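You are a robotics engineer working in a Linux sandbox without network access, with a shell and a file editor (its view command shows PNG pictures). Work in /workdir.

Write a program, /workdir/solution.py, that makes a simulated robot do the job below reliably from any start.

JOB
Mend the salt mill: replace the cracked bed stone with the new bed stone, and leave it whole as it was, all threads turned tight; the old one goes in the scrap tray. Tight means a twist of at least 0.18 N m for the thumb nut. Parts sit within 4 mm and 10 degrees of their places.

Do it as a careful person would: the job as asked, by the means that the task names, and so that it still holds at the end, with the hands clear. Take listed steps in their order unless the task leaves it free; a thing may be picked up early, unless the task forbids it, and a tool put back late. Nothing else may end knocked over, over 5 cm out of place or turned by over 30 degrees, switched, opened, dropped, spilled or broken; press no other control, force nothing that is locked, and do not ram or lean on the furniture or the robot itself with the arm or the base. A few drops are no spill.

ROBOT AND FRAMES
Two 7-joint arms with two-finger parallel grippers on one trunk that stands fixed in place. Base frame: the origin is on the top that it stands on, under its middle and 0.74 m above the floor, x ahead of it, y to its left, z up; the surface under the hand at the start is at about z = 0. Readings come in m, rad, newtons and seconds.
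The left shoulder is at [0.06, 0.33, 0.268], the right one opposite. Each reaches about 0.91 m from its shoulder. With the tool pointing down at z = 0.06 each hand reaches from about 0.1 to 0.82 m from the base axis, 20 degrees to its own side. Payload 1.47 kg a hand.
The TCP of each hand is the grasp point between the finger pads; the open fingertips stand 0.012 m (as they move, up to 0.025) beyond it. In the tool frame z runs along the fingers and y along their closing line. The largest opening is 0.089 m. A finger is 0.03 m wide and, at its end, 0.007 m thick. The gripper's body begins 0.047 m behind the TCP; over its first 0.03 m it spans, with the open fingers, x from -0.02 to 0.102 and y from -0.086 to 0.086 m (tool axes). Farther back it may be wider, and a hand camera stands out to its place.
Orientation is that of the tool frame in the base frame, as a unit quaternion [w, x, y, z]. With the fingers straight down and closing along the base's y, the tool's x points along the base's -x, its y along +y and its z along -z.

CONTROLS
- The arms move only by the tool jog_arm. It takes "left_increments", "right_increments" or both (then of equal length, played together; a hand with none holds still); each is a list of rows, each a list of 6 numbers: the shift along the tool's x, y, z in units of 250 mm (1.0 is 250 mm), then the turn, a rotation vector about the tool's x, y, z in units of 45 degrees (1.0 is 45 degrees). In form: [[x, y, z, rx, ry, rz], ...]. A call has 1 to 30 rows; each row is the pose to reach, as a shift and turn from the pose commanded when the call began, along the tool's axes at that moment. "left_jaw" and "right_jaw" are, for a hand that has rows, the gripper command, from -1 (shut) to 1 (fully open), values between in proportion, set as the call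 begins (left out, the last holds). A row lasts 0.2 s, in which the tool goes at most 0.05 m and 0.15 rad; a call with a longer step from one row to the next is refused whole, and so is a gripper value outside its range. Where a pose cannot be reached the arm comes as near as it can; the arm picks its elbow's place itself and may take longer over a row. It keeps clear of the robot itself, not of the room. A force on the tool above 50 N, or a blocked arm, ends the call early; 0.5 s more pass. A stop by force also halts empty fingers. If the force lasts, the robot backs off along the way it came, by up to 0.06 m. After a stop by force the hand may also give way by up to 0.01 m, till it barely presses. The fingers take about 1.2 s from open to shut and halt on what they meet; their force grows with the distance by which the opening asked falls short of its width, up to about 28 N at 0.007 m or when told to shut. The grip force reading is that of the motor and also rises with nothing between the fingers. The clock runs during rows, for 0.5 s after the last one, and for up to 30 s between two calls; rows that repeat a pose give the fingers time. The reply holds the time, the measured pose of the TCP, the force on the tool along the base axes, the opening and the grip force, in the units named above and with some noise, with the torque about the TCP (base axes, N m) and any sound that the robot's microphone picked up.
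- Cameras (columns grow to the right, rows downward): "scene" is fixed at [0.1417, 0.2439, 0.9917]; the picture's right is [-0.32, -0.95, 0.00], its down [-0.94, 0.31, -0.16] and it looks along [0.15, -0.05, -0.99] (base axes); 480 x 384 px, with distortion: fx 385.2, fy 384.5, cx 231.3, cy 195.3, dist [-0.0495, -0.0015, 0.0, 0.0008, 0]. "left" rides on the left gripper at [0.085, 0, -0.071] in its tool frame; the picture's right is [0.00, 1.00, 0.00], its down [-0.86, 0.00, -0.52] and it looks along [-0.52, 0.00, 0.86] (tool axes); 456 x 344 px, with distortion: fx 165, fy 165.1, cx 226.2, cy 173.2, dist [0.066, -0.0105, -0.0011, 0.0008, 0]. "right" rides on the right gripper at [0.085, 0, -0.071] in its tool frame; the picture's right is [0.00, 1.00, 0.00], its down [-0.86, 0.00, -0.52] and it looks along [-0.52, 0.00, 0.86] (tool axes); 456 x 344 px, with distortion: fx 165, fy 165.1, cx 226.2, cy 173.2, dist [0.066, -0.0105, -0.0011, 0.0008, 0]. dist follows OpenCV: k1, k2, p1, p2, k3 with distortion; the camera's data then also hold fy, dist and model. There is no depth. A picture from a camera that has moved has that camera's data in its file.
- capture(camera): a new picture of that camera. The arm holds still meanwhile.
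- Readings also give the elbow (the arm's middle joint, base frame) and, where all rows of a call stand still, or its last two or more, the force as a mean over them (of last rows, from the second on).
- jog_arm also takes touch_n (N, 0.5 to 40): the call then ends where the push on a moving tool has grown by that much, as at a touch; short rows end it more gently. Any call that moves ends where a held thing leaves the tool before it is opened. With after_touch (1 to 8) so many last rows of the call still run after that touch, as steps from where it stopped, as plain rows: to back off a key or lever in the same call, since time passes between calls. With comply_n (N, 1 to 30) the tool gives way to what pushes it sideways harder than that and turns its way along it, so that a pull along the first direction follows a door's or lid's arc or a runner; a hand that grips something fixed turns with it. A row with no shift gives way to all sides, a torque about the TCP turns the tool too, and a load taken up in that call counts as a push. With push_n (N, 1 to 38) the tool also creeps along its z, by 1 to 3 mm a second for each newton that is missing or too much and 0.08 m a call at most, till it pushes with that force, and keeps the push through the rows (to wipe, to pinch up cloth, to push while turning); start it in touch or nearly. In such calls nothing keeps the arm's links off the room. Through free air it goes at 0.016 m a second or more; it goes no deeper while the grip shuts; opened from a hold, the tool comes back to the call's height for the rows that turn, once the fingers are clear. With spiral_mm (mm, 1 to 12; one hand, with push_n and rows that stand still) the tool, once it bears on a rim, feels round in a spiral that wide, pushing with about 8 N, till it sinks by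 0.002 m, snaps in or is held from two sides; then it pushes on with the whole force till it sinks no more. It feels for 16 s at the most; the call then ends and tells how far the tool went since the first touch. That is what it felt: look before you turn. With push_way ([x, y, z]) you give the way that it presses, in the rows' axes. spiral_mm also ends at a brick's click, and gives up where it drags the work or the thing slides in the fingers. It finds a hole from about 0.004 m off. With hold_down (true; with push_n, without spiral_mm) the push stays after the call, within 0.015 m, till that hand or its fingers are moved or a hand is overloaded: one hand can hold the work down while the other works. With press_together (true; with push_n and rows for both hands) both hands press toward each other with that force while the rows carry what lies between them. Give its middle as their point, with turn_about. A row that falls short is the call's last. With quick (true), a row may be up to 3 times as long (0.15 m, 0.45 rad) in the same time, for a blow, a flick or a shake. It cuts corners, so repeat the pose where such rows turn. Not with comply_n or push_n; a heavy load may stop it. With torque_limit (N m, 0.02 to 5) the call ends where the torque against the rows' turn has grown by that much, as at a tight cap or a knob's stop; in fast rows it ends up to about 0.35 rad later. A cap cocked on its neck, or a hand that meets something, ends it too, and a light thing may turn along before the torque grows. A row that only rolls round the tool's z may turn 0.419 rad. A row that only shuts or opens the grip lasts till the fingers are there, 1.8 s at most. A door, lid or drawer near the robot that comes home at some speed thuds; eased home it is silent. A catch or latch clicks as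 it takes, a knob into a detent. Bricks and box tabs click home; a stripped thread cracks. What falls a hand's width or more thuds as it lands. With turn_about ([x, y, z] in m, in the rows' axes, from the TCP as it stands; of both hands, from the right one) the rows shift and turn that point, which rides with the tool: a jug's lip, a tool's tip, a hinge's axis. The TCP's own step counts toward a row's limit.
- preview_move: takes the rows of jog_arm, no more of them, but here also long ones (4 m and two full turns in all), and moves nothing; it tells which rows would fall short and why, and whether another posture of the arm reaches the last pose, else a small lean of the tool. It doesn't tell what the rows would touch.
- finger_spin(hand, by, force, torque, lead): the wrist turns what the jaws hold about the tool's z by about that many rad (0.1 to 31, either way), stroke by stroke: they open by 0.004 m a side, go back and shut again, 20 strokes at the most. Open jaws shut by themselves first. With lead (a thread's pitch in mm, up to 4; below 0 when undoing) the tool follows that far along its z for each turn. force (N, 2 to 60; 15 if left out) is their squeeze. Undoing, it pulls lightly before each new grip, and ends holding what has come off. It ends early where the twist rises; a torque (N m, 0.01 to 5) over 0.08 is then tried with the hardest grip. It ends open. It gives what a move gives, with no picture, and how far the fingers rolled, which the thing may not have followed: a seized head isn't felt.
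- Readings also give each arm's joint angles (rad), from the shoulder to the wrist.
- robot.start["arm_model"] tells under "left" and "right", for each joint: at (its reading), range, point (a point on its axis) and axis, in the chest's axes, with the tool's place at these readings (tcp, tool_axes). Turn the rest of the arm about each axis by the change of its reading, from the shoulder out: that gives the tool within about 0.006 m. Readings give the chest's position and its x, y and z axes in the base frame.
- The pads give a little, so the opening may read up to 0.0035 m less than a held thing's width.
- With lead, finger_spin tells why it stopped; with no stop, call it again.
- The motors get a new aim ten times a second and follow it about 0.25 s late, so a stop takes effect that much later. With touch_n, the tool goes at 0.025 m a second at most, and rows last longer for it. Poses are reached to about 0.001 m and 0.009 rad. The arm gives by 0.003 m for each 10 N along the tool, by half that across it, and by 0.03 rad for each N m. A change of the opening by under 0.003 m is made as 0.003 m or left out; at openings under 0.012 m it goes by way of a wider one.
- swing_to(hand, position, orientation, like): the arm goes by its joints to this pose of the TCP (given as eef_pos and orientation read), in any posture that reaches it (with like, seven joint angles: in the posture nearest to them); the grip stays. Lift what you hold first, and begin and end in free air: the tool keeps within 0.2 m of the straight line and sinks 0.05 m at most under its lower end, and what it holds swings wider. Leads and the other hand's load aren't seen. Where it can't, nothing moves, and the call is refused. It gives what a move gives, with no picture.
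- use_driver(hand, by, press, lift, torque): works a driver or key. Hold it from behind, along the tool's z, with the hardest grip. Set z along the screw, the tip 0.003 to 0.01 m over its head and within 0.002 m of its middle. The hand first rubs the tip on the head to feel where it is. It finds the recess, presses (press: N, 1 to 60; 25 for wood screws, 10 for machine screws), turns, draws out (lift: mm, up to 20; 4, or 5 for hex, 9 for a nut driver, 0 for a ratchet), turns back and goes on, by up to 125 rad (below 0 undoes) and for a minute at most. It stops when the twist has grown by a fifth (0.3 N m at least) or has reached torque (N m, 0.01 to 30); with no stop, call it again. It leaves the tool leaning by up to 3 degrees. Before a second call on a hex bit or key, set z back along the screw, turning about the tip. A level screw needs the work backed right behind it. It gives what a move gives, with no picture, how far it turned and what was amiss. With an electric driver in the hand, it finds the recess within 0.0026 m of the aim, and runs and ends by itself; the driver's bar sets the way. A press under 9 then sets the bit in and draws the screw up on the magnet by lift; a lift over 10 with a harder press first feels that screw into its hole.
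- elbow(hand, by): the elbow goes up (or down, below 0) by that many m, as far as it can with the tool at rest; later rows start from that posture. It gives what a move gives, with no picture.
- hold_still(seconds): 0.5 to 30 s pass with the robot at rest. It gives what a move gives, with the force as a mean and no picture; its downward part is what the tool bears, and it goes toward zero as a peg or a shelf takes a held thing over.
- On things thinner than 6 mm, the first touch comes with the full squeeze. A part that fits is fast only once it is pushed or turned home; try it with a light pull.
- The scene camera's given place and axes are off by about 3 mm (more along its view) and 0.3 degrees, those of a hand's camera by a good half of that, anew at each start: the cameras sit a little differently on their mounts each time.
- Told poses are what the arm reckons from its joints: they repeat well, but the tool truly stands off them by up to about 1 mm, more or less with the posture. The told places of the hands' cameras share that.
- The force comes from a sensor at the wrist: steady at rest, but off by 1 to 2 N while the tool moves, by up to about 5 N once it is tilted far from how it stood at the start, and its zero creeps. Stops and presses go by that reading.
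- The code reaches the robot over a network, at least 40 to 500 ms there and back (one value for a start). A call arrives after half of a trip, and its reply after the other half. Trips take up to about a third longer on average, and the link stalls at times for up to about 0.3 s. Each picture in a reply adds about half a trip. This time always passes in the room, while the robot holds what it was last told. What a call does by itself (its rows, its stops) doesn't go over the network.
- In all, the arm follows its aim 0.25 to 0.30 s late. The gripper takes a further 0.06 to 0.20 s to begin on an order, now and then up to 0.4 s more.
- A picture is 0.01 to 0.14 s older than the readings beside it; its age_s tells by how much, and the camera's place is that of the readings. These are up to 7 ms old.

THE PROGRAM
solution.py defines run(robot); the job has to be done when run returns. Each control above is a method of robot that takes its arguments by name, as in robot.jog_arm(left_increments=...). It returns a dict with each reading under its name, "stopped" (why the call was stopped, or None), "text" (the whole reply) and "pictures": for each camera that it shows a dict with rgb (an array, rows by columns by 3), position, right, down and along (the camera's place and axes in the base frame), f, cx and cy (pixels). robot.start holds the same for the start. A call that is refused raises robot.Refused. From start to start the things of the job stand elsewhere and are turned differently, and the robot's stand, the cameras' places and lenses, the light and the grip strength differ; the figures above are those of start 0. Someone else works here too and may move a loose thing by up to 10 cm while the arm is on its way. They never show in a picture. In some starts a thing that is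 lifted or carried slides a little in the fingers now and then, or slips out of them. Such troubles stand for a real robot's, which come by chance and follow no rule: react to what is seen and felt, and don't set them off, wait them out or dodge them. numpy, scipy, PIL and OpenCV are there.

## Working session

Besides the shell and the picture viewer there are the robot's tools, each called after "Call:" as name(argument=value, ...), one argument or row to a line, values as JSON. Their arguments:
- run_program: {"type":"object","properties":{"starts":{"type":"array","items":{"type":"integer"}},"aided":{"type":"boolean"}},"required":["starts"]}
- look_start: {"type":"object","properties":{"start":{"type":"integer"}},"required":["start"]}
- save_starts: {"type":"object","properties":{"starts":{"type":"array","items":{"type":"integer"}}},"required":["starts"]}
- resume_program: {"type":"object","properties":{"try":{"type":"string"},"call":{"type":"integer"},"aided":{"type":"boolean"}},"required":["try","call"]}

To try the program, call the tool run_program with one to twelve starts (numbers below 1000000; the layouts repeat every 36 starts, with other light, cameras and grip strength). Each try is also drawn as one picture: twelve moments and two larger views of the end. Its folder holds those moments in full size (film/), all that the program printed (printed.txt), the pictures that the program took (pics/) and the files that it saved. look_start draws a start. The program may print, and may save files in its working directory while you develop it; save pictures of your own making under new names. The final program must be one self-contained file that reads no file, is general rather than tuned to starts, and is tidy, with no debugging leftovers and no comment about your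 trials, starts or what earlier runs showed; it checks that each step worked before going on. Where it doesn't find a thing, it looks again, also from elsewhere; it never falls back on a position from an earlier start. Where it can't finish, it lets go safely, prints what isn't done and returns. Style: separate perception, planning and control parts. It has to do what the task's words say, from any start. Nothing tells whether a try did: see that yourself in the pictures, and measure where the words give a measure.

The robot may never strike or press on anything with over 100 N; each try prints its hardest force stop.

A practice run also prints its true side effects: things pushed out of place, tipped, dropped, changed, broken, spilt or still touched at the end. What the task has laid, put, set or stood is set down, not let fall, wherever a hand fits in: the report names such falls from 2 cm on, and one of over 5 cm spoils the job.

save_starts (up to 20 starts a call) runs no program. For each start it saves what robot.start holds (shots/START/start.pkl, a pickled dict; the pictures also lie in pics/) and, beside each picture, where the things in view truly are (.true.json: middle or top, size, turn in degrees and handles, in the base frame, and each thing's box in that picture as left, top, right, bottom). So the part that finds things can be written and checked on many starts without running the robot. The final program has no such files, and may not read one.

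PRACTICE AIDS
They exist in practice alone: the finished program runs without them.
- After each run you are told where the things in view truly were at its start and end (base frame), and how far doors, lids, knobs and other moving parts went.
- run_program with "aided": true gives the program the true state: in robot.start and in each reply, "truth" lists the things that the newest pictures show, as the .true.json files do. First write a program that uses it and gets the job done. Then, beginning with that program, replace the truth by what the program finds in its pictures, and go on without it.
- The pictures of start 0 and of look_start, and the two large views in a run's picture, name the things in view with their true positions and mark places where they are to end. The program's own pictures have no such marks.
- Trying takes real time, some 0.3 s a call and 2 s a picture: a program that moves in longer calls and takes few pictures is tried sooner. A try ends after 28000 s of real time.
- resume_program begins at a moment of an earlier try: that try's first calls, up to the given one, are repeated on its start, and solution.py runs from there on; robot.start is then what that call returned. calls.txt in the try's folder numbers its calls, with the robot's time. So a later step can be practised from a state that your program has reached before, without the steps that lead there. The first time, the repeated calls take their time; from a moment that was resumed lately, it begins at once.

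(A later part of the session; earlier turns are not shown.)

```bash
cd /workdir && cat src/c_plan.py
```

```text
# =============================================================================================
# Planning: where a hand can stand, and how it gets there without touching anything
# =============================================================================================


class Chain:
    """One arm's kinematics, for many postures at once."""
    LOCKED_SHOULDER = 0.55     # an upright upper arm, swivelled by a right angle, cannot follow a jog

    def __init__(self, model, chest):
        self.zero = np.array(model['at'])
        self.points = np.array(model['point']) + chest
        self.axes = np.array(model['axis']) / np.linalg.norm(model['axis'], axis=1, keepdims=True)
        self.tcp = np.array(model['tcp']) + chest
        self.tool = np.array(model['tool_axes']).T
        self.low, self.high = np.array(model['range']).T
        self.low[3], self.low[5] = 0.48, 0.15      # keeps off a straight elbow and a straight wrist
        self.foot = self.points[0, :2]

    def forward(self, q):
        """TCP, tool axes, and each joint's point and axis."""
        turn, shift = np.tile(np.eye(3), (len(q), 1, 1)), np.zeros((len(q), 3))
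        points, axes = [], []
        for i in range(7):
            points.append(turn @ self.points[i] + shift)
            axes.append(turn @ self.axes[i])
            turn = turn @ Rotation.from_rotvec(np.outer(q[:, i] - self.zero[i], self.axes[i])).as_matrix()
            shift = points[-1] - turn @ self.points[i]
        return turn @ self.tcp + shift, turn @ self.tool, np.stack(points, 1), np.stack(axes, 1)

    def solve(self, q, poses, steps, keep_swivel=False):
        """Least joint motion toward the poses, as the robot's own jog makes it. Also what is left."""
        q, wanted = np.array(q, float), attitude(poses)
        for _ in range(steps):
            tcp, tool, points, axes = self.forward(q)
            twist = Rotation.from_matrix(wanted @ tool.transpose(0, 2, 1)).as_rotvec()
            error = np.hstack([poses[:, :3] - tcp, 0.3 * twist])
            jacobian = np.concatenate([np.cross(axes, tcp[:, None] - points), 0.3 * axes], 2)
            if keep_swivel:
                jacobian[:, 2] = 0
            normal = jacobian.transpose(0, 2, 1) @ jacobian + 1e-5 * np.eye(6)
            step = (jacobian @ np.linalg.solve(normal, error[..., None]))[..., 0]
            q += step * np.minimum(1, 0.5 / (np.abs(step).max(1, keepdims=True) + 1e-9))
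        return q, np.linalg.norm(error, axis=1)

    def track(self, q, paths):
        """The postures along paths (N, steps, 5); NaN from where a path is lost."""
        postures, lost = [], np.zeros(len(paths), bool)
        q = np.broadcast_to(q, (len(paths), 7))
        for poses in paths.transpose(1, 0, 2):
            q, left = self.solve(q, poses, 4)
            lost |= (left > 0.002) | (np.hypot(np.sin(q[:, 1]), np.cos(q[:, 2])) < self.LOCKED_SHOULDER)
            postures.append(np.where(lost[:, None], np.nan, q))
        return np.stack(postures, 1)

    def postures(self, poses):
        """Elbow-up postures (swivels, N, 7) that reach the poses; NaN where there is none."""
        offset = poses[:, :2] - self.foot
        seed = np.tile([0.0, 0.0, 0.0, 2.2, 0.0, 1.0, 0.0], (len(poses), 1))
        seed[:, 0] = np.arctan2(offset[:, 1], offset[:, 0]) * self.axes[0, 2]
        found = [self.solve(seed, poses, 20, keep_swivel=True)]
        for way in (0.45, -0.45):
            q = found[0][0]
            for _ in range(3):
                found.append(self.solve(q + way * np.eye(7)[2], poses, 6, keep_swivel=True))
                q = found[-1][0]
        q = np.array([np.where(left[:, None] < 0.002, q, np.nan) for q, left in found])
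        q[..., 6] = wrap(q[..., 6])
        return q

    def balls(self, q, hand):
        """Balls (x, y, z, radius) that cover the arm from its upper link on; the hand's come last."""
        tcp, tool, points, axes = self.forward(q)
        shoulder, upper, elbow, wrist, flange = (points[:, i] for i in (0, 2, 3, 5, 6))
        forearm = axes[:, 4] * np.sign(np.sum(axes[:, 4] * (wrist - elbow), 1, keepdims=True))
        links = [(shoulder - 0.06 * axes[:, 1], 0.06), (0.7 * shoulder + 0.3 * upper - 0.05 * axes[:, 1], 0.06),
                 (0.35 * shoulder + 0.65 * upper, 0.065), (elbow, 0.08)]
        links += [(wrist - back * forearm, 0.06) for back in (0.27, 0.18, 0.09, 0.0)]
        links += [(flange - back * tool[:, :, 2], 0.05) for back in (0.097, 0.03)]
        centres = np.concatenate([np.stack([centre for centre, _ in links], 1),
                                  tcp[:, None] + hand[:, :3] @ tool.transpose(0, 2, 1)], 1)
        radii = np.r_[[radius for _, radius in links], hand[:, 3]]
        return np.concatenate([centres, np.broadcast_to(radii[:, None], centres.shape[:2] + (1,))], 2)


def hand_balls(gap, held=None):
    """Balls that cover a hand, and the part in it, in the tool's frame."""
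    tip, half = fingertip(gap), gap / 2
    balls = [(0, 0, -0.17, 0.045), (0.088, 0, -0.075, 0.022), (0.055, 0, -0.1, 0.02), (-0.04, 0, -0.12, 0.025)]
    for side in (1, -1):
        balls += [(x, side * (half + 0.004), tip - 0.004, 0.005) for x in (0.011, -0.011)]
        balls += [(0, side * (half + 0.006), tip - 0.028, 0.017), (0, side * (half + 0.02), tip - 0.06, 0.022),
                  (0, side * 0.025, -0.09, 0.04), (0, side * 0.015, -0.125, 0.042)]
    if held:
        centre = np.array([-held.grip_ahead, 0, held.radius - held.grip_up])
        balls.append((*centre @ attitude([0, 0, 0, 0, held.tilt]), held.radius))
    if held is CRANK:
        balls.append((CRANK.grip_ahead - KNOB_REACH, 0, 0.008, 0.018))
    return np.array(balls)


def solid(place, top, ahead=0.0, half=(0.0, 0.0), radius=0.0):
    """An upright box with rounded corners, or a post, that stands on the table."""
    x, y, _, yaw = place
    return x + ahead * np.cos(yaw), y + ahead * np.sin(yaw), yaw, *half, radius, top


def distance_to(solids, balls):
    """The gaps (..., balls, solids) between balls and solids."""
    x, y, yaw, long, wide, radius, top = np.array(solids, np.float32).T
    bx, by, bz, size = np.moveaxis(balls.astype(np.float32), -1, 0)[..., None]
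    along = np.abs((bx - x) * np.cos(yaw) + (by - y) * np.sin(yaw)) - long
    across = np.abs((by - y) * np.cos(yaw) - (bx - x) * np.sin(yaw)) - wide
    flat = np.hypot(np.maximum(along, 0), np.maximum(across, 0)) - radius
    return np.hypot(np.maximum(flat, 0), np.maximum(bz - top, 0)) - size


class Room:
    """What is known to stand about, and where."""

    def __init__(self):
        self.feet = []             # of the arms
        self.mill = self.tray = self.leaflet = None
        self.places = {}           # of the parts that are not in a hand
        self.resting_arm = None    # its balls

    def is_mounted(self, part):
        return part in self.places and np.linalg.norm(self.places[part][:2] - self.mill[:2]) < 0.012

    def is_scrapped(self, part):
        if part not in self.places:
            return False
        offset = (self.places[part] - self.tray)[:3] @ turn_z(self.tray[3])
        return np.abs(offset[:2]).max() < TRAY_HALF - part.radius + 0.002

    def solids(self, ignore=()):
        """All solids but those of the things named; 'mill' takes in the parts that are on it."""
        origin = np.zeros(4)
        solids = [solid(origin, 0.07, radius=0.05), solid(origin, 0.115, -0.02, (0.09, 0.026))]
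        solids += [solid(origin, z + 0.06, -0.25 * (z - 0.11), radius=0.025) for z in np.arange(0.14, 0.9, 0.1)]
        if self.mill is not None and 'mill' not in ignore:
            solids += [solid(self.mill, 0.008, half=PLATE_HALF), solid(self.mill, 0.03, half=(BASE_HALF, BASE_HALF)),
                       solid(self.mill - [0, 0, 0, np.pi / 2], 0.02, BASE_HALF, (0.022, 0.04)),
                       solid(self.mill, SPINDLE_TOP, radius=0.008)]
        if self.tray is not None and 'tray' not in ignore:
            solids.append(solid(self.tray, TRAY_RIM, half=(TRAY_HALF, TRAY_HALF)))
        if self.leaflet is not None:
            solids += self.leaflet_and_wall()
        for part, place in self.places.items():
            if part not in ignore and not ('mill' in ignore and self.is_mounted(part)):
                solids.append(solid(place, place[2] + part.height, radius=part.radius))
                if part is CRANK:
                    solids += [solid(place, place[2] + part.height, KNOB_REACH / 2, (KNOB_REACH / 2, 0.007)),
                               solid(place, place[2] + KNOB_TOP, KNOB_REACH, radius=KNOB_RADIUS)]
        return solids

    def leaflet_and_wall(self):
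        """The leaflet as a stair. The wall runs square to the mill, somewhere behind the leaflet."""
        steps = 16
        solids = []
        for k in range(steps):
            front = LEAFLET_LEAN * k / steps
            solids.append(solid(self.leaflet, LEAFLET_HIGH * (k + 1) / steps, (front + LEAFLET_DEEP) / 2,
                                ((LEAFLET_DEEP - front) / 2, LEAFLET_HALF), 0.004))
        square = self.leaflet[3] if self.mill is None else self.mill[3]
        askew = wrap(4 * (self.leaflet[3] - square)) / 4
        behind = LEAFLET_DEEP * np.cos(askew) + LEAFLET_HALF * abs(np.sin(askew))
        return solids + [solid(self.leaflet - [0, 0, 0, askew], 2.0, behind + 1.0, (1.0, 3.0))]

    def clearance(self, balls, ignore=()):
        """The least gap between an arm's balls (..., balls, 4) and anything else, the robot's own feet too."""
        gap = distance_to(self.solids(ignore), balls).min((-1, -2))
        columns = [solid((*foot, 0, 0), 0.32, radius=0.055) for foot in self.feet]
        gap = np.minimum(gap, distance_to(columns, balls[..., 8:, :]).min((-1, -2)))
        apart = np.linalg.norm(balls[..., None, :3] - self.resting_arm[:, :3], axis=-1)
        return np.minimum(gap, (apart - balls[..., None, 3] - self.resting_arm[:, 3] - 0.02).min((-1, -2)))


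def grasp_poses(part, place, yaws=None, offset=None):
    """Hand poses that hold a part at a place. offset: the part from the TCP, along the hand's bearing."""
    if yaws is None:
        yaws = [place[3]] if part is CRANK else place[3] + np.arange(24) * np.pi / 12
    if offset is None:
        offset = [-part.grip_ahead, 0.0, -part.grip_up]
    yaws = np.array(yaws, float)
    return np.column_stack([place[:3] - turn_z(yaws) @ offset, yaws, np.full(len(yaws), part.tilt)])


@dataclass
class Way:
    """A way to a pose over a target: jogged along a path, and then, if need be, swung to a pose."""
    cost: float
    target: np.ndarray
    path: np.ndarray
    posture: np.ndarray        # at its end
    swing: np.ndarray = None


class Planner:
    """Chooses poses, postures and paths for one arm."""
    LEAST_GAP, EASY_GAP = 0.004, 0.045
    SWING_COST = 2.5

    def __init__(self, chain, room):
        self.chain, self.room = chain, room

    def strain(self, q, hand, ignore=()):
        """0 for postures (..., 7) with room to spare, more near things or joint limits, inf where barred."""
        flat = q.reshape(-1, 7)
        margin = np.minimum(flat - self.chain.low, self.chain.high - flat) - [0.05, 0.05, 0.05, 0.02, 0.05, 0.05, 0.1]
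        fit = margin.min(1) > 0
        strain = np.full(len(flat), np.inf)
        if fit.any():
            gap = self.room.clearance(self.chain.balls(flat[fit], hand), ignore)
            tight = 3 * np.maximum(0, 1 - gap / self.EASY_GAP) + 1.5 * np.maximum(0, 1 - margin[fit].min(1) / 0.2)
            strain[fit] = np.where(gap > self.LEAST_GAP, tight, np.inf)
        return strain.reshape(q.shape[:-1])

    def stances(self, targets, hover, hand, ignore=()):
        """For each target, the cost and posture of the best stance that can also rise to the hover height."""
        q = self.chain.postures(targets)
        cost = self.strain(q, hand, ignore) + 0.6 * np.abs(np.nan_to_num(q[..., 2]))
        swivel, which = np.nonzero(np.isfinite(cost))
        if len(which):
            rise = np.linspace(targets[which], at_height(targets[which], hover), 3, axis=1)[:, 1:]
            cost[swivel, which] += 0.3 * self.strain(self.chain.track(q[swivel, which], rise), hand, ignore).max(1)
        return cost.min(0), q[cost.argmin(0), np.arange(len(targets))]

    def effort(self, resting_arm):
        """What the whole job would cost this arm, with the other one resting so."""
        room = self.room
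        other, room.resting_arm = room.resting_arm, resting_arm
        grips = [(part, place, 'mill' if room.is_mounted(part) else part) for part, place in room.places.items()]
        total = 0.0
        for part, place, ignore in grips + [(OLD_STONE, room.tray, 'tray')]:
            cost, _ = self.stances(grasp_poses(part, place), part.hover, hand_balls(part.opening), [ignore])
            total += min(cost.min(), 100.0 if ignore == 'mill' else 10.0)
        room.resting_arm = other
        return total + 6 * abs(np.linalg.norm(room.mill[:2] - self.chain.foot) - 0.4)

    def spin_range(self, q, pose, hand):
        """How far the hand can turn about the vertical over the mill: clockwise (below 0), and the other way."""
        step = np.array([-0.25, 0.25])
        paths = pose + np.multiply.outer(np.outer(step, np.arange(1, 26)), np.eye(5)[3])
        free = self.strain(self.chain.track(q, paths), hand, ['mill']) < 2.8
        return step * np.cumprod(free, 1).sum(1)

    def ways(self, q, pose, targets, hover, hand, ignore=(), extra_cost=0.0):
        """Ways from the present posture to the hover height over any of the targets, the best first."""
        cost, postures = self.stances(targets, hover, hand, ignore)
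        extra_cost = np.broadcast_to(extra_cost, cost.shape)
        rank = cost + extra_cost + 0.2 * np.abs(np.nan_to_num(postures[:, 6]) - q[6])
        best = [i for i in np.argsort(rank)[:10] if np.isfinite(rank[i])]
        if not best:
            return []
        ways = self.jogged_ways(q, pose, targets[best], hover, hand, ignore, extra_cost[best])
        for i in best[:4]:
            ways += self.swung_ways(q, pose, targets[i], postures[i], hover, hand, rank[i])
        return sorted(ways, key=lambda way: way.cost)

    def jogged_ways(self, q, pose, targets, hover, hand, ignore, extra_cost):
        share = np.linspace(0, 1, 13)
        slope = max(pose[2], hover) * (1 - share) + hover * share
        profiles = [slope, slope + 0.08 * np.sin(np.pi * share), np.maximum(slope, 0.26), np.maximum(slope, 0.36)]
        paths, extra = [], []
        for target, more in zip(targets, extra_cost):
            turn = wrap(target[3] - pose[3])
            for turn, heights, curved in product((turn, turn - np.copysign(2 * np.pi, turn)), profiles, (False, True)):
                paths.append(self.path(pose, np.r_[target[:3], pose[3] + turn, target[4]], heights, hover, curved))
                extra.append(more)
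        paths = np.array(paths)
        postures = self.chain.track(q, paths)
        on_way = self.strain(postures[:, 2:-2], hand).max(1)
        at_end = self.strain(postures[:, -2:], hand, ignore).max(1)
        steps = np.abs(np.diff(paths, axis=1))
        seconds = np.maximum(np.linalg.norm(steps[..., :3], axis=2) / 0.22, steps[..., 3:].max(2) / 0.7).sum(1)
        swivel = np.nan_to_num(postures[:, -1, 2])
        cost = at_end + 0.5 * on_way + 0.12 * seconds + 2 * swivel ** 2 + extra
        return [Way(cost[i], paths[i, -1], paths[i, 1:-2], postures[i, -3])
                for i in np.argsort(cost)[:8] if np.isfinite(cost[i])]

    def path(self, start, end, heights, hover, curved):
        """Up, across at these heights (straight, or in an arc about the arm's foot), down to hover, and to the end."""
        across = at_height(np.linspace(start, end, len(heights)), heights)
        if curved:
            first, last = (complex(*(pose[:2] - self.chain.foot)) for pose in (start, end))
            arc = first * (last / first) ** np.linspace(0, 1, len(across))
            across[:, :2] = self.chain.foot + np.column_stack([arc.real, arc.imag])
        over = at_height(end, hover)
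        return np.vstack([start, (start + across[0]) / 2, across, (across[-1] + over) / 2, over, (over + end) / 2, end])

    def swung_ways(self, q, pose, target, posture, hover, hand, cost):
        """A change of posture, made high up if it can be, because the tool's path is then the robot's own."""
        levels = np.array([0.36, 0.28, 0.22, 0.0])
        firsts = at_height(np.tile(pose, (4, 1)), np.maximum(levels, pose[2]))
        lasts = at_height(np.tile(target, (4, 1)), np.maximum(levels, hover))
        rises = self.chain.track(q, np.linspace(pose, firsts, 5, axis=1))[:, -1]
        rises[firsts[:, 2] == pose[2]] = q
        ends = self.chain.track(posture, np.linspace(target, lasts, 5, axis=1))[:, -1]
        strain = self.strain(np.linspace(rises[:, None], ends[None], 14)[1:], hand).max(0)
        lowness = 6 * np.maximum(0, 0.3 - firsts[:, 2, None]) + 6 * np.maximum(0, 0.3 - lasts[:, 2])
        total = cost + self.SWING_COST + 0.6 * strain + lowness
        i, k = np.unravel_index(np.argmin(total), total.shape)
        return [Way(total[i, k], target, firsts[i, None], ends[k], lasts[k])] if np.isfinite(total[i, k]) else []

    def detours(self, q, pose, target, hand):
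        """Ways to roomy poses, high up and at some distance, from which a target may be easier to get to."""
        toward = np.arctan2(*((pose[:2] + target[:2]) / 2 - self.chain.foot)[::-1])
        stops = np.array([[*(self.chain.foot + radius * turn_z(toward + aside)[:2, 0]), 0.3, yaw, 0.0] for radius, aside, yaw
                          in product((0.3, 0.45), np.linspace(-1, 1, 5), pose[3] + np.arange(6) * np.pi / 3)])
        stops = stops[np.linalg.norm(stops[:, :3] - pose[:3], axis=1) > 0.05]
        return self.ways(q, pose, stops, 0.3, hand, extra_cost=4 * np.linalg.norm(stops[:, :2] - target[:2], axis=1))

    def ways_to_rest(self, q, pose, other_foot):
        """Ways up, in and round the arm's foot, to postures that leave the work and the other arm free."""
        bearing = np.arctan2(*(pose[:2] - self.chain.foot)[::-1])
        top, share = at_height(pose, 0.40), np.linspace(0, 1, 14)
        paths = []
        for sweep, radius, turn in product(np.radians(np.arange(-160, 161, 20)), (0.2, 0.3, 0.42), (-1.5, 0.0, 1.5)):
            arc = np.outer(share, [0, 0, 0, sweep + turn, -pose[4]]) + top
            arc[:, :2] = self.chain.foot + radius * turn_z(bearing + sweep * share)[:, :2, 0]
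            paths.append(np.vstack([np.linspace(pose, arc[0], 5)[1:-1], arc]))
        paths, hand = np.array(paths), hand_balls(FULL_OPENING)
        postures = self.chain.track(q, paths)
        on_way = self.strain(postures[:, 1:], hand).max(1) + 0.3 * np.abs(postures[:, -1] - q).max(1)
        free = np.isfinite(on_way)
        paths, reached, on_way = paths[free], postures[free, -1], on_way[free]
        loose = [place for part, place in self.room.places.items() if not self.room.is_mounted(part)]
        work = [solid(place, 0.6) for place in (self.room.mill, self.room.mill, self.room.tray, *loose, (*other_foot, 0, 0))]
        ways = []
        for swivel in (0.0, 1.2, -1.2, 2.2, -2.2) if len(paths) else ():     # turns the shoulder's housing aside
            last, left = self.chain.solve(reached + swivel * np.array([-1, 0, 1, 0, 0, 0, 0]), paths[:, -1], 12, True)
            gaps = distance_to(work, self.chain.balls(last, hand))
            cost = on_way + self.strain(np.linspace(reached, last, 6), hand).max(0) + np.where(left < 0.002, 0, np.inf)
            cost += 20 * np.maximum(0, 0.4 - gaps[:, 8:].min((1, 2))) + 40 * np.maximum(0, 0.18 - gaps[:, :8, :-1].min(1)).sum(1).clip(0, 0.3)
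            ways += [Way(cost[i] + 1.5 * bool(swivel), paths[i, -1], paths[i], last[i], paths[i, -1] if swivel else None)
                     for i in np.argsort(cost)[:4] if np.isfinite(cost[i])]
        return sorted(ways, key=lambda way: way.cost)

    def spots(self, part, bare, other_foot=None):
        """Points of bare table where a part can wait without being in the way, the nearest to the mill first.

        bare: points (N, 3) with the radius of bare table round each.
        """
        size = part.footprint
        xy = bare[bare[:, 2] > size + 0.03, :2]
        for foot in (self.chain.foot, self.chain.foot if other_foot is None else other_foot):
            reach = np.linalg.norm(xy - foot, axis=1)
            xy = xy[(reach > 0.25) & (reach < 0.66)]
        probes = np.column_stack([xy, np.zeros(len(xy)), np.full(len(xy), size)])
        gap = distance_to(self.room.solids([part]), probes).min(1)
        cost = np.linalg.norm(xy - self.room.mill[:2], axis=1) + 5 * np.maximum(0, 0.075 - gap)
        if NEW_STONE in self.room.places and not self.room.is_mounted(NEW_STONE):       # a leaning hand needs room
            cost += 3 * np.maximum(0, 0.13 + size - np.linalg.norm(xy - self.room.places[NEW_STONE][:2], axis=1))
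        chosen = []
        for i in np.argsort(cost):
            if gap[i] > 0.03 and len(chosen) < 30 and np.all(np.linalg.norm(xy[i] - xy[chosen], axis=1) > 0.045):
                chosen.append(i)
        return xy[chosen], 8 * cost[chosen]
```

```bash
cd /workdir && cat dev/build.py && cat dev/stub.py && cat dev/tail.py && cat dev/cam.py && cat dev/fake.py && cat dev/log.sh && cat dev/mont.py
```

```text
"""build.py [stub] [final] [last=N] [resume=run:step] [hook=file]"""
import sys,os,glob
a=dict((x.split('=')+[1])[:2] for x in sys.argv[1:]); R=lambda f: open('/workdir/'+f).read()
s=R('src/a_head.py')+(R('src/b_see.py') if os.path.exists('/workdir/src/b_see.py') else '')+R('src/c_plan.py')+R('src/d_control.py')
if 'final' not in a:
    res=None
    if 'resume' in a:
        r,k=a['resume'].split(':'); res=(glob.glob(f'/workdir/runs/{r}_*')[0],int(k))
        line=[l for l in open(res[0]+'/printed.txt') if l.startswith(f'== step {k} ')][0]; t=float(line.split(' at ')[1].split()[0])
        print(res[0],line.strip(),[l.strip() for l in open(res[0]+'/calls.txt') if abs(float(l.split()[1])-t)<0.11])
    s+=f"\nCALL_LIMIT={a.get('calls',650)}; TIME_LIMIT={a.get('secs',2400)}; LAST_STEP={a.get('last',99)}; RESUME={res!r}\n"+R('dev/stub.py')
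    if 'stub' in a: s+='\nEyes=StubEyes\n'
    s+=R('dev/tail.py')
    if 'hook' in a: s+=R(a['hook'])
open('/workdir/solution.py','w').write(s); compile(s,'solution.py','exec')
# ---- dev: eyes that read the truth
class StubView:
    def __init__(s, truth): s.truth = {t['name']: t for t in truth or []}
TRUE_NAME = {NUT: 'thumb nut', CRANK: 'mill crank', HOPPER: 'wooden hopper', RUNNER: 'runner stone', OLD_STONE: 'cracked bed stone', NEW_STONE: 'new bed stone'}
def true_place(t, part=None):
    p = np.array([*t['centre'], np.radians(t['yaw'])]); p[2] -= t['size'][2] / 2
    if part is CRANK:
        tl = np.radians(t['tilt']); p[:2] -= (0.0345 + 0.018 * np.sin(tl)) * turn_z(p[3])[:2, 0]; p[2] += 0.0345 * np.sin(tl)
    return p
class StubEyes:
    def __init__(s, room): s.room = room
    def view(s, camera, picture, balls): return StubView(DEV['truth'])
    def all(s, views):
        t = {}
        for v in views: t.update(v.truth)
        return t
    def survey(s, views):
        t = s.all(views); r = s.room
        if 'leaflet' in t:
            L = true_place(t['leaflet']); L[3] += np.pi / 2; L[:2] -= 0.0965 * turn_z(L[3])[:2, 0]; r.leaflet = L
        if not all(n in t for n in ('thumb nut', 'scrap tray', 'leaflet', 'new bed stone')): return False
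        r.mill = at_height(true_place(t['thumb nut']), 0); r.tray = true_place(t['scrap tray'])
        for p in (NUT, CRANK, HOPPER, RUNNER, OLD_STONE): r.places[p] = at_height(r.mill, p.seat)
        r.places[NEW_STONE] = true_place(t['new bed stone'])
        s.crocks = [x['centre'][:2] for n, x in t.items() if 'crock' in n]
        return True
    def measure_mill(s, views): return True
    def bare_table(s, views):
        g = np.mgrid[-0.6:0.6:0.01, -0.6:0.6:0.01].reshape(2, -1).T + s.room.mill[:2]
        R = turn_z(s.room.leaflet[3] - wrap(4 * (s.room.leaflet[3] - s.room.mill[3])) / 4)[:2, :2]
        d = (g - s.room.mill[:2]) @ R; e = (g - s.room.leaflet[:2]) @ R
        g = g[(d[:, 0] > -0.22) & (d[:, 0] < 0.25) & (np.abs(e[:, 1]) < 0.42) & (np.linalg.norm(d, axis=1) < 0.55)]
        return np.column_stack([g, np.full(len(g), 0.1)])
    def find(s, part, view, place):
        t = view.truth.get(TRUE_NAME[part])
        if t is None: return None
        print('   true', t)
        return true_place(t, part)
    def find_held(s, part, view, place, yaw):
        p = s.find(part, view, place)
        print('   held: seen - reckoned (mm, deg)', np.round((p - place)[:3] @ turn_z(yaw) * 1000, 1) if p is not None else None, round(np.degrees(wrap(p[3] - place[3])), 1) if p is not None else None)
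        return p if p is None or np.linalg.norm((p - place)[:3]) > 0.0018 else place
    def find_tray(s, view):
        return true_place(view.truth['scrap tray']) if 'scrap tray' in view.truth else None
    def is_bare(s, view, xy, radius): return True
# ---- dev: watchdog, log, snapshots
import pickle, time, os, io
np.set_printoptions(precision=4, suppress=True, linewidth=200)
DEV = dict(truth=None, n=0, step='', job=None, pics=0, time=0.0)
class Watchdog(BaseException): pass
class Proxy:
    def __init__(s, robot):
        s.r = robot; s.start = robot.start; s.Refused = robot.Refused; DEV['truth'] = robot.start.get('truth')
    def __getattr__(s, name):
        f = getattr(s.r, name)
        def call(**kw):
            DEV['n'] += 1
            if DEV['n'] > CALL_LIMIT or time.time() - DEV['t0'] > TIME_LIMIT: raise Watchdog()
            try: r = f(**kw)
            except s.r.Refused as e:
                print('  REFUSED', name, e); raise
            h = kw.get('hand') or kw.get('camera') or ('left' if 'left_increments' in kw else 'right')
            if h == 'scene': h = 'left'
            opts = {k: (np.round(v, 2).tolist() if not isinstance(v, str) else v) for k, v in kw.items() if 'increments' not in k and k not in ('hand', 'camera', 'position', 'orientation', 'like', 'push_way')}
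            rows = len(kw.get(h + '_increments', []))
            extra = [l for l in r['text'].split('\n') if l and not l.startswith(('right_', 'chest', 'left_', 'left joints', 'right joints', 'time', 'picture'))]
            if name == 'preview_move':
                if 'fall short' in r['text']: print('  preview:', r['text'][:300])
                return r
            if name != 'capture':
                DEV['time'] = r['time']
                R = Rotation.from_quat(np.roll(r[h + '_orientation'], -1)).as_matrix()
                print(f"  {r['time']:6.1f} {name[:7]} {h[0]} n={rows} {opts or ''} p={r[h + '_eef_pos']} yaw={np.degrees(np.arctan2(-R[0, 1], R[1, 1])):.0f} F={r[h + '_force']} Tz={r[h + '_wrist_torque'][2]} g={r[h + '_finger_gap']} q={np.round(r[h + '_joint angles'], 1).tolist()}", *[l.split('; the commanded')[0].replace('stopped in ', '')[:200] for l in extra])
            if name == 'capture':
                DEV['truth'] = r.get('truth'); job = DEV['job']; a = job.arm
                pic = dict(r['pictures'][kw['camera']]); pic['rgb'] = cv2.imencode('.png', pic['rgb'])[1]
                rec = dict(pic=pic, camera=kw['camera'], truth=r.get('truth'), step=DEV['step'], time=DEV['time'], pose=a.pose, gap=a.gap, held=a.held and a.held.name,
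                           held_place=a.held_place() if a.held else None, balls=np.vstack([a.balls(), job.other.balls()]), places={p.name: v.copy() for p, v in job.room.places.items()},
                           mill=job.room.mill, tray=job.room.tray, leaflet=job.room.leaflet, caller=[f.name for f in __import__('traceback').extract_stack()[-6:-1]])
                DEV['pics'] += 1
                pickle.dump(rec, open(f"view{DEV['pics']:03d}.pkl", 'wb'))
                print('        view', DEV['pics'])
            return r
        return call
PARTS_BY_NAME = {k: v for k, v in list(globals().items()) if isinstance(v, Part)}
class Saver(pickle.Pickler):
    def persistent_id(s, o):
        if isinstance(o, Proxy): return ('robot', '')
        if isinstance(o, Part): return ('global', [k for k, v in PARTS_BY_NAME.items() if v is o][0])
        if isinstance(o, type) and globals().get(o.__name__) is o and o.__module__ == Job.__module__: return ('global', o.__name__)
class Loader(pickle.Unpickler):
    def persistent_load(s, i): return s.robot if i[0] == 'robot' else globals()[i[1]]
def run(robot):
    DEV['t0'] = time.time()
    robot = Proxy(robot); first = 0
    if RESUME:
        l = Loader(open(RESUME[0] + f'/snap{RESUME[1]:02d}.pkl', 'rb')); l.robot = robot; job = l.load(); first = RESUME[1]
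    else:
        job = Job(robot)
        st = dict(robot.start); pickle.dump(st, open('start.pkl', 'wb'))
    DEV['job'] = job
    if 'HOOK' in globals(): HOOK(job)
    steps = job.steps()
    try:
        for k, (name, step) in enumerate(steps):
            if k < first: continue
            if k >= LAST_STEP: return
            print(f'== step {k} {name} at {DEV["time"]} s, real {time.time() - DEV["t0"]:.0f} s, cpu {time.process_time():.0f} s, calls {DEV["n"]}'); DEV['step'] = name
            Saver(open(f'snap{k:02d}.pkl', 'wb')).dump(job)
            if not job.attempt(step):
                job.give_up(); print('Not done:', name); return
        print(f'DONE at {DEV["time"]} s, real {time.time() - DEV["t0"]:.0f} s, cpu {time.process_time():.0f} s, calls {DEV["n"]}')
    except Watchdog:
        print('WATCHDOG')
import numpy as np, cv2, json
from PIL import Image
def load(f):
    d=json.load(open(f.replace('.png','.json'))); d['rgb']=np.array(Image.open(f).convert('RGB'))
    for k in('position','right','down','along','dist'): d[k]=np.array(d[k],float)
    return d
def proj(c,P):
    d=np.asarray(P,float)-c['position']; z=d@c['along']; x=d@c['right']/z; y=d@c['down']/z
    k1,k2,p1,p2,k3=c['dist']; r2=x*x+y*y; g=1+r2*(k1+r2*(k2+r2*k3))
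    return np.stack([c['f']*(x*g+2*p1*x*y+p2*(r2+2*x*x))+c['cx'],c['fy']*(y*g+p1*(r2+2*y*y)+2*p2*x*y)+c['cy']],-1)
def rect(c,xy,z,half,res,grid=0.01):
    n=int(round(half/res)); a=np.arange(-n,n+1)*res
    X,Y=np.meshgrid(a,-a); P=np.stack([X+xy[0],Y+xy[1],np.full_like(X,z)],-1)
    uv=proj(c,P).astype(np.float32); im=cv2.remap(c['rgb'],uv[...,0],uv[...,1],cv2.INTER_CUBIC)
    if grid:
        o=im.copy(); m=int(half/grid)
        for k in range(-m,m+1):
            i=n+int(round(k*grid/res)); col=(0,255,0) if k else (255,0,255)
            cv2.line(o,(i,0),(i,2*n),col,1); cv2.line(o,(0,i),(2*n,i),col,1)
        im=cv2.addWeighted(im,0.65,o,0.35,0)
    return im
def vrect(c,xy,zc,half,res,grid=0.01,u=None):
    n=int(round(half/res)); a=np.arange(-n,n+1)*res
    if u is None:
        v=np.array(xy)-c['position'][:2]; v/=np.linalg.norm(v); u=np.array([v[1],-v[0]])
    X,Z=np.meshgrid(a,-a); P=np.stack([xy[0]+X*u[0],xy[1]+X*u[1],Z+zc],-1)
    uv=proj(c,P).astype(np.float32); im=cv2.remap(c['rgb'],uv[...,0],uv[...,1],cv2.INTER_CUBIC)
    o=im.copy(); m=int(half/grid)
    for k in range(-m,m+1):
        i=n+int(round(k*grid/res)); col=(0,255,0) if k else (255,0,255)
        cv2.line(o,(i,0),(i,2*n),col,1); cv2.line(o,(0,i),(2*n,i),col,1)
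    return cv2.addWeighted(im,0.65,o,0.35,0)
def sheet(ims,out,cols=3):
    h=max(i.shape[0] for i in ims); w=max(i.shape[1] for i in ims)
    M=np.zeros((h*((len(ims)+cols-1)//cols),w*cols,3),np.uint8)
    for k,i in enumerate(ims): M[(k//cols)*h:(k//cols)*h+i.shape[0],(k%cols)*w:(k%cols)*w+i.shape[1]]=i
    Image.fromarray(M).save(out)
"""A kinematic stand-in for the robot: checks the control flow and the planner on all layouts."""
import sys,glob,json,os,tempfile,traceback,io,contextlib
exec(open('/workdir/solution.py').read())
def things(s):
    d={}
    for f in glob.glob(f'/workdir/shots/{s}/pics/*.true.json'):
        for t in json.load(open(f))['things']: d[t['name']]=t
    d.setdefault('scrap tray',dict(name='scrap tray',centre=[0.25,-0.2,0.01],size=[.12,.12,.02],yaw=0,tilt=0))
    d.setdefault('leaflet',dict(name='leaflet',centre=[-0.1665,0.03,0.133],size=[.42,.193,.265],yaw=90,tilt=0))
    return d
class Fake:
    class Refused(Exception): pass
    def __init__(s,n):
        s.start=pickle.load(open(f'/workdir/shots/{n}/start.pkl','rb')); s.T=things(n); s.start['truth']=list(s.T.values())
        s.ch={h:Chain(s.start['arm_model'][h],np.array(s.start['chest position'])) for h in('left','right')}
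        s.q={h:np.array(s.start[h+'_joint angles']) for h in s.ch}; s.g={h:0.0888 for h in s.ch}; s.t=0; s.turns=0; s.least=1; s.swings=0
        for c in s.ch.values(): c.LOCKED_SHOULDER=0.4
        s.pose={h:np.r_[s.start[h+'_eef_pos'],0,0] for h in s.ch}
    def reply(s,stopped=None,text=''):
        r=dict(stopped=stopped,text=text,time=round(s.t,1))
        for h in s.ch:
            r.update({h+'_eef_pos':s.pose[h][:3].round(4).tolist(),h+'_orientation':np.roll(Rotation.from_matrix(attitude(s.pose[h])).as_quat(),1).tolist(),h+'_joint angles':s.q[h].tolist(),h+'_finger_gap':round(s.g[h],4),h+'_force':0,h+'_wrist_torque':[0,0,0]})
        return r
    def poses(s,h,rows):
        rows=np.array(rows); R=attitude(s.pose[h]); P=s.pose[h][:3]+rows[:,:3]*0.25@R.T; A=R@Rotation.from_rotvec(rows[:,3:]*np.pi/4).as_matrix()
        yaw=np.arctan2(-A[:,0,1],A[:,1,1]); f=np.einsum('ni,nij->nj',A[:,:,2],turn_z(yaw))
        return np.column_stack([P,yaw,np.arctan2(-f[:,0],-f[:,2])])
    def preview_move(s,**k): s.t+=0.3; return s.reply()
    def capture(s,camera):
        job=DEV['job']; s.t+=0.5; T=[t for n,t in s.T.items() if n in('scrap tray','leaflet')]
        places=dict(job.room.places)
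        if job.arm.held: places[job.arm.held]=job.arm.held_place()
        for p,v in places.items():
            c=v[:3]+[0,0,p.height/2]+(0.0345*turn_z(v[3])[:,0] if p is CRANK else 0)
            T.append(dict(name=TRUE_NAME[p],centre=c.tolist(),size=[0,0,p.height],yaw=np.degrees(v[3]),tilt=0))
        return dict(text='',stopped=None,truth=T,pictures={camera:dict(rgb=np.zeros((2,2,3),np.uint8))})
    def swing_to(s,hand,position,orientation,like):
        A=Rotation.from_quat(np.roll(orientation,-1)).as_matrix(); yaw=np.arctan2(-A[0,1],A[1,1]); f=A[:,2]@turn_z(yaw)
        s.t+=np.abs(s.q[hand]-like).max()+1; s.swings+=1; s.q[hand]=np.array(like); s.pose[hand]=np.r_[position,yaw,np.arctan2(-f[0],-f[2])]; return s.reply()
    def jog_arm(s,**k):
        h='left' if 'left_increments' in k else 'right'; rows=k[h+'_increments']; assert len(rows)<=30
        job=DEV['job']; a=job.arm; P=s.poses(h,rows); stopped=None; s.t+=0.2*len(rows)+0.8
        if h+'_jaw' in k:
            s.t+=0.8; s.g[h]=(k[h+'_jaw']+1)*0.0444
            if s.g[h]==0:
                s.g[h]=[p for p in TRUE_NAME if p.name in DEV['step']][0].width
        if 'touch_n' in k and a.held and P[-1,2]<s.pose[h][2]:
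            mill=np.linalg.norm(a.held_place()[:2]-job.room.mill[:2])<0.01
            floor=(a.held.seat+(0.0067 if a.held is NUT else 0) if mill else 0.002)-a.hold[2]
            P[:,2]=np.maximum(P[:,2],floor); stopped='touch'
        if 'torque_limit' in k:
            d=abs(rows[-1][5])*np.pi/4/(2*np.pi)
            if s.turns+d>6.2: P=P[:max(1,int(len(P)*(6.2-s.turns)/d))]; stopped='torque'
            s.turns=min(6.2,s.turns+d)
        Q=s.ch[h].track(s.q[h],P[None])[0]
        if np.isnan(Q).any() or (Q<s.ch[h].low-0.05).any() or (Q>s.ch[h].high).any(): print('LIMIT',s.q[h],Q); s.least=-9
        Q=np.nan_to_num(Q); gap=job.room.clearance(s.ch[h].balls(Q,hand_balls(s.g[h])),['mill','tray',*TRUE_NAME]).min(); s.least=min(s.least,gap)
        s.q[h]=Q[-1]; s.pose[h]=P[-1]; return s.reply(stopped)
_ways=Planner.ways
def ways(self,q,pose,targets,hover,hand,ignore=(),extra_cost=0.0):
    w=_ways(self,q,pose,targets,hover,hand,ignore,extra_cost)
    if not w:
        c,P=self.stances(targets,hover,hand,ignore); other=self.room.resting_arm; self.room.resting_arm=np.array([[0,0,-1.,0]]); c2,_=self.stances(targets,hover,hand,ignore); self.room.resting_arm=other
        print('NOWAY from',pose.round(2),q.round(1),'to',targets[np.argmin(c)].round(2),P[np.argmin(c)].round(1),'feasible',np.isfinite(c).sum(),'/',len(c),round(c.min(),1),'w/o other',np.isfinite(c2).sum(),'strain here',self.strain(q,hand), 'other',DEV['job'].other.q.round(1),DEV['job'].other.pose.round(2),{p.name[:3]:v[:2].round(2) for p,v in self.room.places.items()})
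    return w
Planner.ways=ways
os.chdir(tempfile.mkdtemp())
for n in map(int,sys.argv[1:]):
    DEV.update(n=0,pics=0); f=Fake(n); out=io.StringIO(); t0=time.time()
    with contextlib.redirect_stdout(out):
        try: run(f)
        except Exception: print(traceback.format_exc())
    L=out.getvalue().split('\n')
    if len(sys.argv)==2: print('\n'.join(L))
    print(n,DEV['job'].arm.side,f'least gap {f.least:.3f} swings {f.swings} cpu {time.time()-t0:.0f}',[l for l in L if l.startswith(('Mishap','Not done','DONE','WATCH','LIMIT','Traceback'))][:6],flush=True)
# log.sh run [from-step] [to-step]: compact log
awk -v a="${2:-0}" -v b="${3:-99}" '/^== step/{k=$3} k>=a && k<=b' runs/$1*/printed.txt | sed -E "s/; the commanded[^s]*.*//; s/ q=\[[^]]*\]//; s/'(left|right)_jaw'/jaw/; s/jog_arm //; s/'name': //; s/'size': \[[^]]*\], //; s/, 'foot_top_z.*//; s/stopped in //; s/the force on the tool changed by as much as was asked/TOUCH/" | cut -c1-230
import sys,glob
from PIL import Image, ImageDraw
def mont(files,out,cols=3,scale=1.0,crop=None):
    ims=[Image.open(f).convert('RGB') for f in files]
    if crop: ims=[i.crop(crop) for i in ims]
    ims=[i.resize((int(i.width*scale),int(i.height*scale)),Image.LANCZOS) for i in ims]
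    w=max(i.width for i in ims);h=max(i.height for i in ims)
    M=Image.new('RGB',(w*cols,h*((len(ims)+cols-1)//cols)))
    for k,i in enumerate(ims):
        ImageDraw.Draw(i).text((3,3),'/'.join(files[k].split('/')[-3:]).replace('pics/',''),fill=(255,255,0))
        M.paste(i,((k%cols)*w,(k//cols)*h))
    M.save(out)
if __name__=='__main__':
    out,cols,scale,crop=sys.argv[1],int(sys.argv[2]),float(sys.argv[3]),sys.argv[4]
    mont(sys.argv[5:],out,cols,scale,None if crop=='-' else tuple(map(int,crop.split(','))))
```

```bash
cd /workdir && ls runs runs/022_start23 runs/022_start26 && cat shots/0/pics/*scene*.true.json 2>/dev/null | head -c 5000; ls shots/0 shots/0/pics
```

```text
runs:
003_start33
004_start33
005_start33
006_start33
007_start33
008_start33
009_start33
010_start33
011_start33
012_start33
013_start33
014_start33
015_start33
016_start33
017_start33
018_start33
019_start33
020_start23
021_start23
021_start26
022_start23
022_start26

runs/022_start23:
calls.txt
film
film.png
pics
printed.txt
snap00.pkl
snap01.pkl
snap02.pkl
snap03.pkl
snap04.pkl
snap05.pkl
snap06.pkl
snap07.pkl
snap08.pkl
snap09.pkl
snap10.pkl
snap11.pkl
snap12.pkl
solution.py
start.pkl
view001.pkl
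view002.pkl
view003.pkl
view004.pkl
view005.pkl
view006.pkl
view007.pkl
view008.pkl
view009.pkl
view010.pkl
view011.pkl
view012.pkl
view013.pkl
view014.pkl
view015.pkl
view016.pkl
view017.pkl
view018.pkl
view019.pkl
view020.pkl
view021.pkl
view022.pkl
view023.pkl
view024.pkl
view025.pkl
view026.pkl
view027.pkl
view028.pkl
view029.pkl
view030.pkl
view031.pkl
view032.pkl

runs/022_start26:
calls.txt
film
film.png
pics
printed.txt
snap00.pkl
snap01.pkl
snap02.pkl
snap03.pkl
snap04.pkl
snap05.pkl
solution.py
start.pkl
view001.pkl
view002.pkl
view003.pkl
view004.pkl
view005.pkl
view006.pkl
view007.pkl
view008.pkl
{"time_s": 0.0, "things": [{"name": "new bed stone", "centre": [0.17, 0.072, 0.01], "size": [0.056, 0.056, 0.02], "yaw": -97.0, "tilt": 0, "foot_top_z": [0.0, 0.02], "box": [282, 216, 305, 239]}, {"name": "runner stone", "centre": [0.417, 0.219, 0.056], "size": [0.055, 0.055, 0.02], "yaw": -135.0, "tilt": 0, "foot_top_z": [0.046, 0.066]}, {"name": "wooden hopper", "centre": [0.417, 0.219, 0.057], "size": [0.077, 0.077, 0.061], "yaw": -135.0, "tilt": 0, "foot_top_z": [0.026, 0.087], "box": [191, 135, 223, 168]}, {"name": "mill crank", "centre": [0.393, 0.195, 0.106], "size": [0.093, 0.024, 0.036], "yaw": -135.0, "tilt": 0, "foot_top_z": [0.088, 0.124], "box": [202, 146, 237, 163]}, {"name": "thumb nut", "centre": [0.417, 0.219, 0.108], "size": [0.028, 0.028, 0.016], "yaw": -135.0, "tilt": 0, "foot_top_z": [0.1, 0.116], "box": [199, 138, 211, 151]}, {"name": "scrap", "top": [0.356, 0.077, 0.004], "size": [0.114, 0.114], "yaw": 46.0}, {"name": "leaflet", "centre": [0.574, -0.007, 0.133], "size": [0.42, 0.193, 0.265], "yaw": -129.0, "tilt": 0, "foot_top_z": [0.0, 0.265], "box": [185, -9, 362, 136]}, {"name": "scrap tray", "centre": [0.356, 0.077, 0.01], "size": [0.12, 0.12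, 0.02], "yaw": 46.0, "tilt": 0, "foot_top_z": [0.0, 0.02], "box": [238, 131, 296, 189]}]}shots/0:
pics
start.pkl

shots/0/pics:
000_left.json
000_left.png
000_left.true.json
000_right.json
000_right.png
000_right.true.json
000_scene.json
000_scene.png
000_scene.true.json
```

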